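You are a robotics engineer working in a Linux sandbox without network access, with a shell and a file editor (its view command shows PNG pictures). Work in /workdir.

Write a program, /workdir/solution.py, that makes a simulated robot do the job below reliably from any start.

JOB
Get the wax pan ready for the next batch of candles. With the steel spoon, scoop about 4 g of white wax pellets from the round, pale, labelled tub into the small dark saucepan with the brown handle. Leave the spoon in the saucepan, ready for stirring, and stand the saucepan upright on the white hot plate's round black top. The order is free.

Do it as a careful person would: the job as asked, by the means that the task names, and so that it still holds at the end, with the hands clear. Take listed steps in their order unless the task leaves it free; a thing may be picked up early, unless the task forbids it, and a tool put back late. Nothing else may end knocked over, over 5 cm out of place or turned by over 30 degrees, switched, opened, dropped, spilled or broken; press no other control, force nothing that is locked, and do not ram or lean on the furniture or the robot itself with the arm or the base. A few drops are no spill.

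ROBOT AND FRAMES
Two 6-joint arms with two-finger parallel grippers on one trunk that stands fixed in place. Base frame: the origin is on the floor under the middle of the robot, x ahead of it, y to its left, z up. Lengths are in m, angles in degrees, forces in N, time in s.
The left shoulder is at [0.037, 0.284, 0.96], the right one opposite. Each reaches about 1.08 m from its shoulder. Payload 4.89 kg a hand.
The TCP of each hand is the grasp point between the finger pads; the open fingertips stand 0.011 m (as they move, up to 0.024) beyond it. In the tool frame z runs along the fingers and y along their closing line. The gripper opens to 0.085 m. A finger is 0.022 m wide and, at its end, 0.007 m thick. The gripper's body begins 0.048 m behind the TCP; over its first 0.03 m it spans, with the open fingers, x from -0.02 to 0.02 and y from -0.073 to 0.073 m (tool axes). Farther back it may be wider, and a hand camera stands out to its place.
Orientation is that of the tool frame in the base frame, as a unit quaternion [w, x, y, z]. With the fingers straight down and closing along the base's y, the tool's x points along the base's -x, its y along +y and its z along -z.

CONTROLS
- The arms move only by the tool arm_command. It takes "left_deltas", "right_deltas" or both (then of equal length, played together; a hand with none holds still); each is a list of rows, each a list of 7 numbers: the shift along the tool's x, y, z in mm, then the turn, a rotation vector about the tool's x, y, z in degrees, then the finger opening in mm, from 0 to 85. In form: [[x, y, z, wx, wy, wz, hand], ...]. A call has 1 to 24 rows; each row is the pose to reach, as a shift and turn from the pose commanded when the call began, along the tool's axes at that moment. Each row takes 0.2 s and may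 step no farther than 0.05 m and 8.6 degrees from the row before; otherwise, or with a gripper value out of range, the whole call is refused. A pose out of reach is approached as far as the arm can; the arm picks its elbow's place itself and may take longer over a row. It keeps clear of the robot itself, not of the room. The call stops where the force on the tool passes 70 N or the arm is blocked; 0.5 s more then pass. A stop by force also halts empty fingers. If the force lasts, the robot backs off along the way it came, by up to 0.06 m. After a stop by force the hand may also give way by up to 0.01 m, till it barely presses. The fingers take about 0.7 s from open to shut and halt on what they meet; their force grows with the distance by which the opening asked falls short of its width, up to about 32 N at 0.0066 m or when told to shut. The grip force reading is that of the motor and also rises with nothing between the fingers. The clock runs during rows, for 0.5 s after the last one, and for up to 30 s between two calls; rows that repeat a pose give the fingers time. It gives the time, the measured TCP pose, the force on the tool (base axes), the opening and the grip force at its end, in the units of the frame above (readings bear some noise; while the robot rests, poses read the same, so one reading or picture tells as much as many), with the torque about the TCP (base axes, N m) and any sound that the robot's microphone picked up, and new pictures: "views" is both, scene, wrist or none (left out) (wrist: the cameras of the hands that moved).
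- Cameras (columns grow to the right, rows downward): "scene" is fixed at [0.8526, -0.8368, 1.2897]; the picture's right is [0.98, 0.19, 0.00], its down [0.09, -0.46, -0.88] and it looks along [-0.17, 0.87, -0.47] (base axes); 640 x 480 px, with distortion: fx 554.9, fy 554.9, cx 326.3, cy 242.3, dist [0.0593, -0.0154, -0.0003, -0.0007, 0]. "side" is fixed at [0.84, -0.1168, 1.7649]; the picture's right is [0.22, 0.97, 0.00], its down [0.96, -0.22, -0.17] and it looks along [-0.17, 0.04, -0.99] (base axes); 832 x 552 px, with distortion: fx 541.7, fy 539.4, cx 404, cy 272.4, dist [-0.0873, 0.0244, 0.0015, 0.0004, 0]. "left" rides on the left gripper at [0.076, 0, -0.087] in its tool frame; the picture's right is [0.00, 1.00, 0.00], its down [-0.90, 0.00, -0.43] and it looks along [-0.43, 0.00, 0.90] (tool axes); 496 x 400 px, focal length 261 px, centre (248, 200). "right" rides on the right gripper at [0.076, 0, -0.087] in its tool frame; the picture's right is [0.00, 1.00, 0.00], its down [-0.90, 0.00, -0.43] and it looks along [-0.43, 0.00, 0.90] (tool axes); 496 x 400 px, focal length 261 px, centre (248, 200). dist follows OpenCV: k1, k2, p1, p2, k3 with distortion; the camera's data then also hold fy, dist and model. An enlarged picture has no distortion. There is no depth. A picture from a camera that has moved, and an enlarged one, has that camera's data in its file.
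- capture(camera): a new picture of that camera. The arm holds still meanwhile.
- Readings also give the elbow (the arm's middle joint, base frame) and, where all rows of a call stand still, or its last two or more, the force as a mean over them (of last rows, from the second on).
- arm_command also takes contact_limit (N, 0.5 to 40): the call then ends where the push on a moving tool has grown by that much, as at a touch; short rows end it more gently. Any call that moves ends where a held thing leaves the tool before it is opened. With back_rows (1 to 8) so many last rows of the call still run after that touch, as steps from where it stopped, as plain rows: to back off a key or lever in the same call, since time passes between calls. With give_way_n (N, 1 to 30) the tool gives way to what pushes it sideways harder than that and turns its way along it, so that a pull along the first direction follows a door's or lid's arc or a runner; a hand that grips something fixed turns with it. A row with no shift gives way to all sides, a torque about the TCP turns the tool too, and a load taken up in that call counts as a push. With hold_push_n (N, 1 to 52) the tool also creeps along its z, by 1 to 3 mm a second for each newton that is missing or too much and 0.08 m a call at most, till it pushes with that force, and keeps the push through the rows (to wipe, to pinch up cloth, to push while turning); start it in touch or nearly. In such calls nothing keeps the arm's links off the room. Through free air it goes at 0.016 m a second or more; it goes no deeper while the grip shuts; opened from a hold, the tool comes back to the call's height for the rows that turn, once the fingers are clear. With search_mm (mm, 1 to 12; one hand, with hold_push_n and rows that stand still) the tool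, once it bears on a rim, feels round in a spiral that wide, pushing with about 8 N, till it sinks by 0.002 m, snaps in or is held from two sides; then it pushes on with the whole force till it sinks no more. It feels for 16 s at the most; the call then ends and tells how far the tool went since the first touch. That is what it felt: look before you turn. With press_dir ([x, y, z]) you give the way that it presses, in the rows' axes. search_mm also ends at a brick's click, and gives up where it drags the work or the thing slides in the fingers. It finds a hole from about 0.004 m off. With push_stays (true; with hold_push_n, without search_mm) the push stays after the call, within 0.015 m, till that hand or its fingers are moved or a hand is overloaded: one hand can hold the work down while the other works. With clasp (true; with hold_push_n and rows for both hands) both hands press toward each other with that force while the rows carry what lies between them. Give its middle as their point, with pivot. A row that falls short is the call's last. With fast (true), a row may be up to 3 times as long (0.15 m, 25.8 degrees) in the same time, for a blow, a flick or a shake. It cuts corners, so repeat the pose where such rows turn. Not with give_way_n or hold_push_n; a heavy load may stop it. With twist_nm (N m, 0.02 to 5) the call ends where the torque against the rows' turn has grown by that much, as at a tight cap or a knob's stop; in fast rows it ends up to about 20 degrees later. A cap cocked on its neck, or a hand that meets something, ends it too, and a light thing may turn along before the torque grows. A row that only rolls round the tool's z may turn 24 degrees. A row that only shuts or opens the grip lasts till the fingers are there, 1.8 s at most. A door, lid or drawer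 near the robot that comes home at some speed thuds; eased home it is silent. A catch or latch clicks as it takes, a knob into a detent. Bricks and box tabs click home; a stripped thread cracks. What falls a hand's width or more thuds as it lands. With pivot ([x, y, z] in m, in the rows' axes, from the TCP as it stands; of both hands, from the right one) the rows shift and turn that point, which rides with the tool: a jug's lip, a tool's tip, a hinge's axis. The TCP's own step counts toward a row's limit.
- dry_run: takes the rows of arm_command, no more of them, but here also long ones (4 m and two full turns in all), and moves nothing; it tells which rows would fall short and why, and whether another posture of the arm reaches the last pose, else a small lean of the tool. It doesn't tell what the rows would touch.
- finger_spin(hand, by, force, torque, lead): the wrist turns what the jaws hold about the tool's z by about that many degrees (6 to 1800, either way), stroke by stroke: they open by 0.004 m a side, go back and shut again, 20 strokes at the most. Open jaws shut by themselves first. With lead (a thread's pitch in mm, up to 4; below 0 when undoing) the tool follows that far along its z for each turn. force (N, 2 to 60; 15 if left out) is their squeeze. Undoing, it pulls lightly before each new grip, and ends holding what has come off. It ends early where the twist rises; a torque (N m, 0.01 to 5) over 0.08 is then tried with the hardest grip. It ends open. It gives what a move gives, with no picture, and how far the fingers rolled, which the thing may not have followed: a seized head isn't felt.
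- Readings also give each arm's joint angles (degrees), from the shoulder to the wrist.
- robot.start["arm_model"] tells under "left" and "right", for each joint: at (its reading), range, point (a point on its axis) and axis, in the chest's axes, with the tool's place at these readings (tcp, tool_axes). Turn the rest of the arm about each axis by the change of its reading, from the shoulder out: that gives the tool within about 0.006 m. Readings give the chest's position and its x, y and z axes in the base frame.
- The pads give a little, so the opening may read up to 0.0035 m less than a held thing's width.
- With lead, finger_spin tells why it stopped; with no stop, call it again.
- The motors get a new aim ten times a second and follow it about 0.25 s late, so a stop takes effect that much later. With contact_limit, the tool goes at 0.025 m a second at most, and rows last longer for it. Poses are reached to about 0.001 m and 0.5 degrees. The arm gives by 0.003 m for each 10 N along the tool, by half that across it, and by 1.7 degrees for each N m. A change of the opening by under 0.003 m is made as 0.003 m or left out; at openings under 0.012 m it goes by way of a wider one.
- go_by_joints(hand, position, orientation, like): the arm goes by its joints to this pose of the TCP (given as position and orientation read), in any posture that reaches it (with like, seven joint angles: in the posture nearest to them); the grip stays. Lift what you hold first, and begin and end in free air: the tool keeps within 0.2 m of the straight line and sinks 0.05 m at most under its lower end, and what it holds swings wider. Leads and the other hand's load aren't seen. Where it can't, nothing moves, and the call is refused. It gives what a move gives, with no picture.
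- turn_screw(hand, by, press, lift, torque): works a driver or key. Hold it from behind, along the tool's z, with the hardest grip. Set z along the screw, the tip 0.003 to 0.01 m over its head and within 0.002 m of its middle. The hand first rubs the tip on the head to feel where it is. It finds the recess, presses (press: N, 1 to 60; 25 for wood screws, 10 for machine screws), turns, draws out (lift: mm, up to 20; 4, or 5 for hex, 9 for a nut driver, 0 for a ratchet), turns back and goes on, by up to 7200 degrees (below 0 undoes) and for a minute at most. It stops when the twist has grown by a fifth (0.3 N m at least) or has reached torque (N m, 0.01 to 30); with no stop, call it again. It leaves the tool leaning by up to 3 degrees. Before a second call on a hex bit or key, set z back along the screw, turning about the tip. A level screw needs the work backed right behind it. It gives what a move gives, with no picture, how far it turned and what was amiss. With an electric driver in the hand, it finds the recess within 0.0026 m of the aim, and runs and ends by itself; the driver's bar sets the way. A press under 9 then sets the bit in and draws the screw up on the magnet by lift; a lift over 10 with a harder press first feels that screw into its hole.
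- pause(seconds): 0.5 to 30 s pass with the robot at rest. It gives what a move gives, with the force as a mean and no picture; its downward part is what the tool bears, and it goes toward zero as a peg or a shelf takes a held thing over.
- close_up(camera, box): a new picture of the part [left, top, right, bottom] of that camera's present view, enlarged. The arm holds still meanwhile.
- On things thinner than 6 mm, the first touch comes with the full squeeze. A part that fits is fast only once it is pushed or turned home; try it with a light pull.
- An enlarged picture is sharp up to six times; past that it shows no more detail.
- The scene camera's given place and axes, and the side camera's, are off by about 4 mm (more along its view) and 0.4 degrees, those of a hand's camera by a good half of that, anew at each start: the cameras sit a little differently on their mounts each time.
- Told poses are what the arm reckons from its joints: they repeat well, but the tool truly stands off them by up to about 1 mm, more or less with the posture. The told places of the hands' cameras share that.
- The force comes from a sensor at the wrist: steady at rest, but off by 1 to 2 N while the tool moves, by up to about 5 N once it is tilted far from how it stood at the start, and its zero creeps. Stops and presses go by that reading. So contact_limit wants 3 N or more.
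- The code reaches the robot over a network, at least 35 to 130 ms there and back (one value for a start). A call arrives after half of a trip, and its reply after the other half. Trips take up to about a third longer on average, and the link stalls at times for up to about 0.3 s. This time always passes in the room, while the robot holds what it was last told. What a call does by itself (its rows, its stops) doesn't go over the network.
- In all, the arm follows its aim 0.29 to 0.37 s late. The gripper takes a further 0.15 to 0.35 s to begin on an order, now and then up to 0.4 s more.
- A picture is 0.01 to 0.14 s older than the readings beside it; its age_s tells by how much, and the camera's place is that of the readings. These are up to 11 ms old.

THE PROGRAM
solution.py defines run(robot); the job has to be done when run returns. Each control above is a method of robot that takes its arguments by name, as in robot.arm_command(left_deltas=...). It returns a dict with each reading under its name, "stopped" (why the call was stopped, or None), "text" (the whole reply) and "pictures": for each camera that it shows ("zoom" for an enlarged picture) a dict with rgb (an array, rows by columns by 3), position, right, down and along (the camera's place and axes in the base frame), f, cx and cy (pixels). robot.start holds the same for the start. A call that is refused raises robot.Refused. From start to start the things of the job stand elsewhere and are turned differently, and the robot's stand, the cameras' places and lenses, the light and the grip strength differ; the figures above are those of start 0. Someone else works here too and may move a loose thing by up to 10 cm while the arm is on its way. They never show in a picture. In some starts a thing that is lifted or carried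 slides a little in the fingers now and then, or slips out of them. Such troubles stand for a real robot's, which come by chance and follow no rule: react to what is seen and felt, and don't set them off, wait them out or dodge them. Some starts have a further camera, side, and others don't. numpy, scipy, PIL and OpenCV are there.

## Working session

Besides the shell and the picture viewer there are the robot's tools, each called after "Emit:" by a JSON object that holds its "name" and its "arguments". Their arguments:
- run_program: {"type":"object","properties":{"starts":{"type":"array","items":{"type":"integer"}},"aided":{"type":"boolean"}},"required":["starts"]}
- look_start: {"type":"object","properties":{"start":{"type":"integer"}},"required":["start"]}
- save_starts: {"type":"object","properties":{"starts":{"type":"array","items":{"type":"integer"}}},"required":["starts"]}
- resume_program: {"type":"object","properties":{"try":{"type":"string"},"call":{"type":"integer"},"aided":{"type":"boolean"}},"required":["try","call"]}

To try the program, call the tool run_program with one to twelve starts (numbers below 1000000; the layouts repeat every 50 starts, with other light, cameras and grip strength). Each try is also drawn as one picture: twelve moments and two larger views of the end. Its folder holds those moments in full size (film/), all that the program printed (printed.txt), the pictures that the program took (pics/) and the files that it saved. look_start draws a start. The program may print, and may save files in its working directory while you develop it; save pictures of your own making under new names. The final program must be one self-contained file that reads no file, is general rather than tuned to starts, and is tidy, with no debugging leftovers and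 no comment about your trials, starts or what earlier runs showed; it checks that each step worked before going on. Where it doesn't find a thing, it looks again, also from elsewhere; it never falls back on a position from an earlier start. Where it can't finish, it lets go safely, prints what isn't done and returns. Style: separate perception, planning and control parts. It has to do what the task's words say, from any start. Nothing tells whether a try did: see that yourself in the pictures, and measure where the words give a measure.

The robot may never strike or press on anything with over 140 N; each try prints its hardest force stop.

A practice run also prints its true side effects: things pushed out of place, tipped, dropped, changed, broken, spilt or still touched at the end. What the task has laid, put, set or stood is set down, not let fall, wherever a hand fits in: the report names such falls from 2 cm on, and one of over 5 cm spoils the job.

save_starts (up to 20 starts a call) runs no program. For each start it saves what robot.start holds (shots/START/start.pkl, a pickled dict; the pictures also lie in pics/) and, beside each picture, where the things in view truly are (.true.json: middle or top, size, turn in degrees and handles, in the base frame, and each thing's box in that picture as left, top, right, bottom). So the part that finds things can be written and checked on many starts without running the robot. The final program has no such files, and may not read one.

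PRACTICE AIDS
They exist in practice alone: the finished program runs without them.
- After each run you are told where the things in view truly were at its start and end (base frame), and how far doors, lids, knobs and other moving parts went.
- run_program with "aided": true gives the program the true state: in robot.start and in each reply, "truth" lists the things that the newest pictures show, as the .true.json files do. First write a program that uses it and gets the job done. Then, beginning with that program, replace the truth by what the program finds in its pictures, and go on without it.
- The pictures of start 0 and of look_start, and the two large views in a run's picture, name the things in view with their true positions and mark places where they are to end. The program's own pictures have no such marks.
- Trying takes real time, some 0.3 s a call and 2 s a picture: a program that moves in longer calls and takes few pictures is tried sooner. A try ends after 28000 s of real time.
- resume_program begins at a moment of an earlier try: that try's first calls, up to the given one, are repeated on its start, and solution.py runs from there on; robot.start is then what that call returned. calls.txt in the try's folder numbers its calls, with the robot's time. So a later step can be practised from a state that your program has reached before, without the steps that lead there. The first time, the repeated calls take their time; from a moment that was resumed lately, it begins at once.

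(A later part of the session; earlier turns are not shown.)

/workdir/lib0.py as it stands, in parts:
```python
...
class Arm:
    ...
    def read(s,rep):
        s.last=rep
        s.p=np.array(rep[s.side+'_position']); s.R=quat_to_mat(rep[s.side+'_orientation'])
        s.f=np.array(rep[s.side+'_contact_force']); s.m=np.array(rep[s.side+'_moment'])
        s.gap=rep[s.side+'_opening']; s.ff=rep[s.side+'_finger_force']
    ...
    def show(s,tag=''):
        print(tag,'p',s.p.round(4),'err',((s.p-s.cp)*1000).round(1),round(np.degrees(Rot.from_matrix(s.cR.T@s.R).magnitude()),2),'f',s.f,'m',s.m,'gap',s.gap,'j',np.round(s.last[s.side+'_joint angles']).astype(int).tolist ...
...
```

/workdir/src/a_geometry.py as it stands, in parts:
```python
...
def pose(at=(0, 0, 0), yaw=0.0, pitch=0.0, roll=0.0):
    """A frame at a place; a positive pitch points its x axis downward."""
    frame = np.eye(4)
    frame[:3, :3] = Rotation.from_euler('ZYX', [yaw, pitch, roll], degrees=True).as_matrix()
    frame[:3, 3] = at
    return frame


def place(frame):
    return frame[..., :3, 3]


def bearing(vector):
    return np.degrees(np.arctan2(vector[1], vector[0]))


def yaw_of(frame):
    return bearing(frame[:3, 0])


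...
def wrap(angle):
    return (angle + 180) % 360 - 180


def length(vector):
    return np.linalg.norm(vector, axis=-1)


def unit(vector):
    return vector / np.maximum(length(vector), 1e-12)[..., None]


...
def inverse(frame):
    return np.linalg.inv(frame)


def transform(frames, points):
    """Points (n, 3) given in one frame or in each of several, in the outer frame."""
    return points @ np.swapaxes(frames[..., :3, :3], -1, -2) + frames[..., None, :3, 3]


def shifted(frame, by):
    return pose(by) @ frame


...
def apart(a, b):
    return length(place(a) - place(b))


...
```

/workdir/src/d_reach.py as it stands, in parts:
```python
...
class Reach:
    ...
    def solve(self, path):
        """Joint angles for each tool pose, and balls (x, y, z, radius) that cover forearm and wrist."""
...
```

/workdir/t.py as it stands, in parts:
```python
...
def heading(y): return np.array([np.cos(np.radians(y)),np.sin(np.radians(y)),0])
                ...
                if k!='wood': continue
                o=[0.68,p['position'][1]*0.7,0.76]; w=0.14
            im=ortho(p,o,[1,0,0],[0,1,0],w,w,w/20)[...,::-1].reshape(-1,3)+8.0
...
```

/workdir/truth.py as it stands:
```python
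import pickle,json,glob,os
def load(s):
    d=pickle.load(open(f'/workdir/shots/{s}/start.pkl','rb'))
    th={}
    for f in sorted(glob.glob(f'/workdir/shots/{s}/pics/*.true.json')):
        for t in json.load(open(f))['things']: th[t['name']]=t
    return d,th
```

```bash
cd /workdir; cat > src/b_shapes.py <<'EOF'
# =============================================================================
# Shapes of the things and of the hand
# =============================================================================
# Tub, pan and hot plate have their frames at the middle of their undersides; the pan's x runs
# along its handle. The spoon's frame lies in the middle of the bowl's rim, x toward the tip.

TABLE = 0.76
UP = np.array([0.0, 0.0, 1.0])
DOWN = pose(pitch=180)

TUB_RADIUS, TUB_HEIGHT, BED_HEIGHT = 0.055, 0.075, 0.029
PAN_RADIUS, PAN_HEIGHT, MELT_HEIGHT = 0.049, 0.055, 0.037
PLATE_RADIUS, PLATE_HEIGHT = 0.055, 0.066

BOWL_LENGTH, BOWL_WIDTH, BOWL_DEPTH = 0.051, 0.041, 0.009
SPOON_TIP = pose((BOWL_LENGTH / 2, 0, 0))
SPOON_LIE = pose((0, 0, 0.0115), roll=-13.5)
# The spoon's edge from the handle's end to the tip: x, half width, z.
SPOON_EDGE = np.array([
    (-146, 2, -10.5), (-137, 4.5, -9.5), (-100, 6.5, -3), (-60, 8.2, 2.5), (-41, 6.7, 4), (-31, 7.5, 2),
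    (-24, 9, 0), (-19, 14.5, 0), (-12, 18.5, 0), (-6, 20, 0), (0, 20.5, 0), (6, 20, 0), (12, 18, 0),
    (18, 14, 0), (23, 8, 0), (25.5, 2, 0)]) / 1000

CAMERA = pose((0.076, 0, -0.087))
CAMERA_AXES = np.array([[0, 1, 0], [-0.9026, 0, -0.4305], [-0.4305, 0, 0.9026]])
FINGER_LINE = 0.07  # below this slope a hand camera sees its own fingers


def handle_point(radius):
    """The middle of the pan's handle at this distance from the pan's axis."""
    return np.array([radius, 0, 0.0455 + 0.11 * (radius - 0.068)])


def circle(radius, height, count=90):
    return radius * heading(np.linspace(0, 360, count, endpoint=False)) + height * UP


def spoon_outline(start=-0.144):
    """Closed outline of the spoon from this x on, counter-clockwise seen from above."""
    run = np.r_[0, np.cumsum(length(np.diff(SPOON_EDGE, axis=0)))]
    steps = np.arange(0, run[-1], 0.002)
    side = np.stack([np.interp(steps, run, column) for column in SPOON_EDGE.T], -1)
    side = side[side[:, 0] >= start]
    return np.concatenate([side * (1, -1, 1), side[::-1]])


OUTLINES = {
    'tub': circle(TUB_RADIUS - 0.001, TUB_HEIGHT),
    'pan': circle(PAN_RADIUS - 0.001, PAN_HEIGHT),
    'plate': circle(PLATE_RADIUS, PLATE_HEIGHT - 0.002),
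    'spoon': spoon_outline(),
}


def hand_balls(opening):
    """Balls (x, y, z, radius) that cover the hand and its camera, in the tool frame."""
    half = opening / 2
    side = [(0, half + 0.003, 0.008, 0.011), (0, half + 0.006, -0.012, 0.013), (0, half + 0.016, -0.03, 0.016),
            (0, 0.038 + half / 2, -0.048, 0.015), (0, 0.053 + half / 8, -0.07, 0.017), (0, 0.036, -0.088, 0.02)]
    middle = [(0, 0, -0.075, 0.03), (0, 0, -0.11, 0.04), (0, 0, -0.15, 0.042), (0, 0, -0.195, 0.045),
              (0.082, 0, -0.1, 0.03), (0.055, 0, -0.125, 0.018)]
    return np.concatenate([side, np.multiply(side, (1, -1, 1, 1)), middle])


EOF
cat > src/c_perception.py <<'EOF'
# =============================================================================
# Perception
# =============================================================================

MAP_STEP = 0.002
MAP = np.stack(np.meshgrid(np.arange(0.42, 1.16, MAP_STEP), np.arange(-0.6, 0.66, MAP_STEP), TABLE,
                           indexing='ij'), -1)[:, :, 0]


def ramp(value, zero, one):
    return np.clip((value - zero) / (one - zero), 0, 1)


def blur(image, sigma):
    return cv2.GaussianBlur(image, (0, 0), sigma)


class View:
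    """A picture with its camera, and the colour cues that tell the things from the wooden top."""

    def __init__(self, picture, on_hand=True):
        self.eye = np.array(picture['position'], float)
        self.axes = np.array([picture['right'], picture['down'], picture['along']], float)
        self.focal = np.array([picture['f'], picture.get('fy', picture['f'])])
        self.centre = np.array([picture['cx'], picture['cy']]) - 0.5
        self.lens = picture.get('dist')
        self.on_hand = on_hand
        rgb = np.float32(picture['rgb']) + 8
        red, green, blue = np.moveaxis(np.log(blur(rgb, 0.7)), -1, 0)
        self.warmth = red - blue
        self.grey = ramp(self.warmth, 0.34, 0.12)
        self.brown = ramp(red - green - 0.6 * (green - blue), 0.08, 0.22)
        self.wood = (1 - self.grey) * (1 - self.brown)
        brightness = rgb.mean(-1)
        on_wood = brightness[self.wood > 0.8]
        self.light = brightness / np.float32(np.median(on_wood) if on_wood.size > 5000 else 160)

    def project(self, points):
        """Pixels of points in the base frame, and whether the picture shows them."""
        x, y, depth = np.moveaxis((points - self.eye) @ self.axes.T, -1, 0)
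        x, y = x / np.maximum(depth, 0.01), y / np.maximum(depth, 0.01)
        square = x * x + y * y
        shown = (depth > 0.01) & (square < 2) & ((y < FINGER_LINE) | (not self.on_hand))
        if self.lens is not None:
            k1, k2, p1, p2, k3 = self.lens
            gain = 1 + square * (k1 + square * (k2 + square * k3))
            x, y = (x * gain + 2 * p1 * x * y + p2 * (square + 2 * x * x),
                    y * gain + p1 * (square + 2 * y * y) + 2 * p2 * x * y)
        pixels = self.centre + self.focal * np.stack([x, y], -1)
        inside = (pixels > 1) & (pixels < np.array(self.light.shape[::-1]) - 2)
        return pixels, shown & inside.all(-1)

    def pixel_size(self, point):
        return abs((point - self.eye) @ self.axes[2]) / self.focal[0]

    def sample(self, image, points, hidden=0.0):
        """An image's values at a 2-d array of points."""
        pixels, shown = self.project(points)
        values = read_pixels(image, pixels)
        values[~shown] = hidden
        return values


def read_pixels(image, pixels):
    return cv2.remap(image, np.float32(pixels), None, cv2.INTER_LINEAR, borderMode=cv2.BORDER_REPLICATE)


# ---- Rough search over the whole table -------------------------------------

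def ring_mean(view, image, height, inner, outer, hidden=0.0):
    """For each place of the map, an image's mean over a ring around it at this height."""
    span = np.arange(-round(outer / MAP_STEP), round(outer / MAP_STEP) + 1) * MAP_STEP
    radius = np.hypot(span[:, None], span)
    ring = np.float32((radius >= inner) & (radius <= outer))
    return cv2.filter2D(view.sample(image, MAP + height * UP, hidden), -1, ring / ring.sum())


def roughness(view):
    shade = np.log(view.light)
    scale = max(1.0, 0.003 / view.pixel_size(view.eye + view.axes[2] * (view.eye[2] - TABLE)))
    return blur(np.abs(blur(shade, 0.4 * scale) - blur(shade, 1.5 * scale)), scale)


def plate_likeness(view):
    black = ring_mean(view, view.grey * ramp(view.light, 0.65, 0.45), PLATE_HEIGHT, 0, 0.05)
    white = ring_mean(view, view.grey * ramp(view.light, 0.7, 1.0), PLATE_HEIGHT - 0.006, 0.06, 0.066)
    return black * white


def tub_likeness(view):
    grains = view.grey * ramp(roughness(view), 0.015, 0.04) * ramp(blur(view.light, 2), 0.45, 0.65)
    bed = ring_mean(view, grains, BED_HEIGHT, 0, 0.036)
    mouth = ring_mean(view, view.grey * ramp(view.light, 0.35, 0.55), TUB_HEIGHT, 0, 0.052)
    around = ring_mean(view, view.wood, TUB_HEIGHT / 2, 0.072, 0.082, hidden=0.5)
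    return bed * ramp(mouth, 0.7, 1) * ramp(around, 0, 0.6)


def pan_likeness(view):
    melt = ring_mean(view, view.grey * ramp(view.light, 0.7, 1.0), MELT_HEIGHT, 0, 0.032)
    wall = ring_mean(view, ramp(view.light, 0.75, 0.55), MELT_HEIGHT, 0.042, 0.056)
    handle = ring_mean(view, view.brown, handle_point(0.11)[2], 0.075, 0.15)
    return melt * ramp(wall, 0, 0.5) * ramp(handle, -0.015, 0.015)


def spoon_likeness(view):
    """How much each place of the map looks like the spoon's bowl, and at which yaw most."""
    level = transform(pose(place(SPOON_LIE)), MAP)
    steel, wood = view.sample(view.grey, level), view.sample(view.wood, level, hidden=0.5)
    best, best_yaw = np.zeros(steel.shape), np.zeros(steel.shape)
    for yaw in range(0, 360, 4):
        shape = np.zeros((161, 161), np.uint8)
        corners = transform(pose(yaw=yaw), OUTLINES['spoon'])[:, 1::-1] / MAP_STEP + 80
        cv2.fillPoly(shape, [np.int32(np.round(corners))], 1)
        gap = ndimage.distance_transform_edt(shape == 0)
        bowl = np.hypot(*np.ogrid[-80:81, -80:81]) < 0.034 / MAP_STEP
        parts = [(steel, (shape > 0) & bowl), (steel, (shape > 0) & ~bowl), (wood, (gap > 1) & (gap < 5) & ~bowl)]
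        score = np.prod([cv2.filter2D(cue, -1, np.float32(part / part.sum())) for cue, part in parts], 0)
        best_yaw[score > best] = yaw
        best = np.maximum(best, score)
    return best, best_yaw


def candidates(name, view):
    """The few likeliest poses of a thing in a view, best first."""
    if name == 'spoon':
        (score, yaws), rest = spoon_likeness(view), SPOON_LIE
    else:
        score = {'tub': tub_likeness, 'pan': pan_likeness, 'plate': plate_likeness}[name](view)
        yaws, rest = np.zeros(score.shape), pose()
    for _ in range(3):
        peak = np.unravel_index(score.argmax(), score.shape)
        if score[peak] < 0.3:
            return
        yield score[peak], pose(MAP[peak], yaws[peak]) @ rest
        score[length(MAP - MAP[peak]) < 0.03] = 0


def table_outline(views):
    """A convex outline of the part of the table top that the views show."""
    wood = np.max([view.sample(view.wood, MAP) for view in views], 0) > 0.7
    patches, _ = ndimage.label(ndimage.binary_opening(wood, iterations=3))
    largest = np.bincount(patches[patches > 0], minlength=1).argmax()
    return cv2.convexHull(np.float32(MAP[patches == largest][:, :2]))


# ---- Exact fit of an outline to the edges in pictures ----------------------

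def nudged(frame, change):
    """The frame after a small shift (mm) and yaw, pitch and roll about its own place."""
    level = pose(place(frame), yaw_of(frame))
    return level @ pose(change[:3] / 1000, *change[3:]) @ inverse(level) @ frame


def edge_profiles(view, image, points, reach):
    """Edge strength across an outline at each of its points, out to reach (pixels) either way."""
    pixels, shown = view.project(points)
    along = unit(np.roll(pixels, -1, 0) - np.roll(pixels, 1, 0))
    across = along[:, ::-1] * (-1, 1)
    offsets = np.arange(-np.ceil(reach), np.ceil(reach) + 0.1, 0.5)
    lines = pixels[:, None] + offsets[:, None] * across[:, None]
    profile = np.mean([read_pixels(image, lines + k * along[:, None]) for k in (-1.5, 0, 1.5)], 0)
    return across, offsets, 2 * length(np.gradient(profile, axis=1)) * shown[:, None]


def edge_image(view):
    return blur(np.dstack([np.log(view.light), 1.5 * view.warmth]), 0.7)


def best_shift(views, points, reach):
    """The shift, up to reach (mm, per axis), that lays an outline best on edges of its own direction."""
    steps = [np.linspace(-r, r, 2 * int(r / 1.5) + 1) / 1000 for r in reach]
    shifts = np.array(list(product(*steps)))
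    score = np.zeros(len(shifts))
    for view in views:
        sigma = max(0.6, 0.0007 / view.pixel_size(points.mean(0)))
        dy, dx = np.gradient(blur(edge_image(view), sigma) * np.float32(sigma), axis=(0, 1))
        flow = np.dstack([dot(dx, dx) - dot(dy, dy), 2 * dot(dx, dy)])
        flow /= (dot(dx, dx) + dot(dy, dy) + 0.04 ** 2)[..., None]
        pixels, _ = view.project(points)
        tx, ty = unit(np.roll(pixels, -1, 0) - np.roll(pixels, 1, 0)).T
        wanted = np.stack([ty * ty - tx * tx, -2 * tx * ty], -1)
        score += dot(view.sample(flow, points + shifts[:, None]), wanted).sum(1)
    return shifts[score.argmax()]


def nearest_edges(view, image, points, tolerance):
    """For each outline point: the way across it, how far the nearest clear edge is, and if there is one."""
    across, offsets, strength = edge_profiles(view, image, points, 2.5 * tolerance)
    before, here, after = strength[:, :-2], strength[:, 1:-1], strength[:, 2:]
    peaks = (here >= before) & (here > after) & (here > 0.03)
    merit = peaks * np.sqrt(here) * np.exp(-0.5 * (offsets[1:-1] / (1.5 * tolerance)) ** 2)
    pick = np.arange(len(points)), merit.argmax(1)
    curve = np.minimum(before[pick] - 2 * here[pick] + after[pick], -1e-6)
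    between = np.clip(0.25 * (before[pick] - after[pick]) / curve, -0.25, 0.25)
    return across, offsets[1:-1][pick[1]] + between, merit[pick] > 0


def fit_outline(views, outline, guess, freedom):
    """Fit a pose to the views' edges. Returns it and the share of the outline that lies on edges.

    freedom tells how far the guess may be off: x, y, z (mm), yaw, pitch, roll.
    """
    freedom = np.array(freedom, float)
    frame = shifted(guess, best_shift(views, transform(guess, outline), freedom[:3]))
    images = [edge_image(view) for view in views]
    total, support = np.zeros(6), 0.0
    for tolerance_mm in (2.5, 2, 1.5, 1.2, 1, 0.7, 0.5, 0.4, 0.4):
        points = transform(frame, outline)
        moved = [transform(nudged(frame, 0.01 * step), outline) for step in np.diag(freedom)]
        normal, pull, support = np.eye(6), -total, 0.0
        for view, image in zip(views, images):
            tolerance = max(1.2, tolerance_mm / 1000 / view.pixel_size(points.mean(0)))
            across, miss, found = nearest_edges(view, image, points, tolerance)
            pixels = view.project(points)[0]
            slope = np.stack([dot(view.project(m)[0] - pixels, across) for m in moved], -1) / 0.01 / tolerance
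            weight = found / (1 + (miss / tolerance) ** 2) ** 2
            normal = normal + slope.T @ (slope * weight[:, None])
            pull = pull + slope.T @ (weight * miss / tolerance)
            support += np.mean(found & (np.abs(miss) < 1.3 * tolerance)) / len(views)
        step = np.linalg.solve(normal, pull)
        frame, total = nudged(frame, step * freedom), total + step
    return frame, support


def turned_to_handle(view, pan):
    """The pan's pose with x along its brown handle, or None where that doesn't show."""
    yaws = np.arange(0, 360.0)
    spokes = np.array([handle_point(radius) for radius in np.linspace(0.075, 0.145, 15)])
    points = place(pan) + heading(yaws)[:, None] * spokes[:, :1] + spokes[:, 2:] * UP
    brown = ndimage.uniform_filter1d(view.sample(view.brown, points).mean(1), 7, mode='wrap')
    if brown.max() < 0.2:
        return None
    near = (np.abs(wrap(yaws - brown.argmax())) < 12) * np.maximum(brown - brown.max() / 3, 0)
    return pose(place(pan), bearing(near @ heading(yaws)))


def find(name, views):
    """The pose of a thing that stands on the table, from the view that shows it best; else None."""
    best, best_merit = None, 0.0
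    for view in views:
        for likeness, guess in candidates(name, view):
            freedom = (5, 5, 0, 4, 0, 0) if name == 'spoon' else (18, 18, 0, 0, 0, 0)
            frame, support = fit_outline([view], OUTLINES[name], guess, freedom)
            if name == 'pan':
                frame = turned_to_handle(view, frame)
            DEBUG.append((name, likeness, support, frame))
            if frame is not None and support > 0.5 and likeness * support > best_merit:
                best, best_merit = frame, likeness * support
    return best


EOF
cat > dev.py <<'EOF'
import glob,pickle,time,sys
DEBUG=[]
for f in sorted(glob.glob('/workdir/src/[a-z]_*.py')): exec(compile(open(f).read(),f,'exec'))
from truth import load
def true_frames(t):
    out={}
    if 'wax pan' in t:
        a=t['wax pan']; c=np.array(a['centre'])-0.0575*heading(a['yaw']); out['pan']=pose([c[0],c[1],c[2]-0.033],a['yaw'])
    if 'wax pellet tub' in t: out['tub']=pose([*t['wax pellet tub']['centre'][:2],TABLE])
    if 'hot plate ring' in t: out['plate']=pose([*t['hot plate ring']['top'][:2],TABLE])
    if 'steel spoon' in t:
        a=t['steel spoon']; c=np.array(a['centre'])-0.060*heading(a['yaw']); out['spoon']=pose([c[0],c[1],TABLE],a['yaw']+180)@SPOON_LIE
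    return out
EOF
cat > t_find.py <<'EOF'
from dev import *
cams=sys.argv[1].split(',')
res={}
t0=time.time()
for s in range(int(sys.argv[2]),int(sys.argv[3])):
    d,t=load(s); T=true_frames(t)
    for c in cams:
        v=View(d['pictures'][c],c in('left','right'))
        for n in T:
            DEBUG.clear(); f=find(n,[v]); vis=v.project(transform(T[n],OUTLINES[n]))[1].mean()
            for _,l,su,fr in DEBUG:
                if fr is None: continue
                e=(place(fr)-place(T[n]))*1000; good=length(e)<12
                res.setdefault((n,good),[]).append([l,su,e[0],e[1],wrap(yaw_of(fr)-yaw_of(T[n]))])
            if (f is None and vis>0.95) or (f is not None and apart(f,T[n])>0.012): print(s,c,n,'vis',round(vis,2),'MISS' if f is None else ('WRONG',((place(f)-place(T[n]))*1000).round()),[(round(float(l),2),round(float(su),2)) for _,l,su,fr in DEBUG])
for k,v in sorted(res.items()): print(k,len(v),np.percentile(v,[0,50,100],axis=0).T.round(2).tolist())
print(time.time()-t0)
EOF
python t_find.py side 0 40 > tmp/a.txt & python t_find.py left,right 0 20 > tmp/b.txt; wait; cat tmp/a.txt tmp/b.txt
```

```text
1 side pan vis 1.0 ('WRONG', array([411., 332.,   0.])) [(0.8, 0.86), (0.71, 0.54), (0.66, 0.82)]
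13 side spoon vis 1.0 ('WRONG', array([ 1., 13., -0.])) [(0.61, 0.81), (0.59, 0.65), (0.52, 0.6)]
14 side pan vis 1.0 ('WRONG', array([393., 250.,   0.])) [(0.77, 0.76), (0.74, 0.54), (0.46, 0.71)]
27 side spoon vis 1.0 ('WRONG', array([ 1., 22., -0.])) [(0.69, 0.77), (0.59, 0.69), (0.52, 0.37)]
35 side pan vis 1.0 ('WRONG', array([383., 571.,   0.])) [(0.72, 0.78), (0.7, 0.49), (0.69, 0.23)]
38 side pan vis 1.0 ('WRONG', array([204., -42.,   0.])) [(0.87, 0.57), (0.74, 0.58), (0.74, 0.51)]
('pan', np.False_) 73 [[0.4, 0.62, 0.8], [0.23, 0.66, 0.86], [-247.49, 379.58, 599.1], [-655.18, 249.71, 639.03], [-167.0, -8.25, 179.67]]
('pan', np.True_) 41 [[0.39, 0.99, 1.0], [0.41, 0.99, 1.0], [-6.83, 1.36, 9.15], [-8.39, -0.99, 9.3], [-4.19, 0.17, 3.46]]
('plate', np.False_) 28 [[0.3, 0.35, 0.83], [0.3, 0.5, 0.77], [-581.13, -173.06, 242.41], [-596.13, 13.19, 742.17], [0.0, 0.0, 0.0]]
('plate', np.True_) 41 [[0.31, 1.0, 1.0], [0.53, 1.0, 1.0], [-7.59, -0.49, 7.02], [-6.49, -0.1, 5.63], [0.0, 0.0, 0.0]]
('spoon', np.False_) 82 [[0.48, 0.57, 0.75], [0.31, 0.66, 0.81], [-185.85, 5.49, 252.82], [-289.67, 36.11, 570.19], [-179.91, -3.28, 169.61]]
('spoon', np.True_) 38 [[0.54, 0.72, 0.81], [0.71, 0.89, 0.98], [-6.12, -0.19, 9.6], [-4.62, 3.04, 10.75], [-1.42, -0.16, 0.72]]
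('tub', np.False_) 62 [[0.3, 0.58, 0.79], [0.37, 0.71, 0.88], [-14.04, 322.25, 526.96], [-247.61, 51.49, 737.62], [0.0, 0.0, 0.0]]
('tub', np.True_) 46 [[0.32, 0.99, 1.0], [0.51, 0.77, 1.0], [-10.8, 1.21, 9.85], [-6.15, 0.98, 8.0], [0.0, 0.0, 0.0]]
101.5205283164978
0 right spoon vis 0.0 ('WRONG', array([-370.,    8.,   -0.])) [(0.52, 0.54), (0.49, 0.55), (0.48, 0.45)]
1 left pan vis 1.0 MISS [(0.5, 1.0)]
1 right spoon vis 0.0 ('WRONG', array([-337.,  -56.,    0.])) [(0.54, 0.45), (0.48, 0.51), (0.47, 0.36)]
3 left spoon vis 0.0 ('WRONG', array([-301.,  581.,    0.])) [(0.57, 0.59), (0.51, 0.48), (0.47, 0.42)]
4 right spoon vis 0.0 ('WRONG', array([-253., -353.,    0.])) [(0.48, 0.6), (0.47, 0.34), (0.46, 0.35)]
5 left spoon vis 0.0 ('WRONG', array([-362.,  445.,    0.])) [(0.54, 0.43), (0.48, 0.51), (0.43, 0.38)]
5 right spoon vis 0.0 ('WRONG', array([-372.,   -4.,    0.])) [(0.54, 0.54), (0.52, 0.51), (0.5, 0.36)]
6 right spoon vis 0.0 ('WRONG', array([-330.,  -98.,   -0.])) [(0.57, 0.51), (0.52, 0.44), (0.48, 0.33)]
7 left spoon vis 0.0 ('WRONG', array([-337.,  197.,    0.])) [(0.56, 0.48), (0.52, 0.57), (0.47, 0.42)]
7 right spoon vis 0.0 ('WRONG', array([-377.,   30.,   -0.])) [(0.52, 0.57), (0.52, 0.39), (0.5, 0.53)]
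8 right spoon vis 0.0 ('WRONG', array([-358.,   21.,   -0.])) [(0.56, 0.49), (0.52, 0.48), (0.5, 0.53)]
9 left spoon vis 0.0 ('WRONG', array([-289.,  620.,    0.])) [(0.59, 0.48), (0.58, 0.48), (0.53, 0.52)]
11 left spoon vis 0.0 ('WRONG', array([-295.,  489.,   -0.])) [(0.43, 0.34), (0.42, 0.51), (0.41, 0.38)]
11 right spoon vis 0.0 ('WRONG', array([-324.,  -66.,   -0.])) [(0.46, 0.37), (0.43, 0.51), (0.41, 0.21)]
12 left spoon vis 0.0 ('WRONG', array([-270.,  695.,   -0.])) [(0.57, 0.51), (0.55, 0.5), (0.53, 0.41)]
13 left spoon vis 0.0 ('WRONG', array([-281.,  446.,   -0.])) [(0.45, 0.47), (0.43, 0.46), (0.42, 0.6)]
14 left spoon vis 0.0 ('WRONG', array([-275.,  646.,   -0.])) [(0.59, 0.54), (0.53, 0.55), (0.49, 0.37)]
15 left spoon vis 0.0 ('WRONG', array([-299.,  588.,    0.])) [(0.59, 0.53), (0.5, 0.46), (0.48, 0.47)]
15 right spoon vis 0.0 ('WRONG', array([-334.,   26.,   -0.])) [(0.52, 0.55), (0.48, 0.37), (0.48, 0.51)]
16 left pan vis 1.0 MISS [(0.5, 1.0)]
16 right spoon vis 0.0 ('WRONG', array([-340.,  -90.,    0.])) [(0.47, 0.35), (0.46, 0.48), (0.46, 0.51)]
17 left spoon vis 0.0 ('WRONG', array([-339.,  116.,    0.])) [(0.48, 0.47), (0.47, 0.4), (0.43, 0.54)]
17 right pan vis 0.97 MISS [(0.51, 0.91), (0.42, 0.91)]
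18 left spoon vis 0.0 ('WRONG', array([-295.,  334.,   -0.])) [(0.47, 0.5), (0.47, 0.43), (0.44, 0.53)]
18 right spoon vis 0.0 ('WRONG', array([-297., -280.,   -0.])) [(0.42, 0.45), (0.41, 0.6), (0.41, 0.48)]
('pan', np.False_) 6 [[0.31, 0.34, 0.56], [0.21, 0.29, 0.52], [-110.41, -13.75, 78.46], [-783.61, 5.9, 93.66], [-70.87, -2.69, 23.87]]
('pan', np.True_) 14 [[0.33, 0.7, 1.0], [0.46, 0.88, 1.0], [-4.94, -1.78, 3.38], [-2.24, 1.06, 1.76], [-1.78, -0.14, 2.27]]
('spoon', np.False_) 120 [[0.41, 0.48, 0.59], [0.21, 0.45, 0.6], [-439.33, -334.85, -189.32], [-375.41, 81.89, 694.96], [-179.72, 132.95, 179.78]]
('tub', np.False_) 4 [[0.33, 0.34, 0.36], [0.16, 0.26, 0.31], [-186.66, -140.68, -88.43], [358.58, 475.4, 580.75], [0.0, 0.0, 0.0]]
('tub', np.True_) 12 [[0.34, 0.71, 0.97], [0.38, 0.59, 0.74], [-11.87, -2.72, 1.74], [-4.22, -0.96, 5.21], [0.0, 0.0, 0.0]]
84.4163269996643
```

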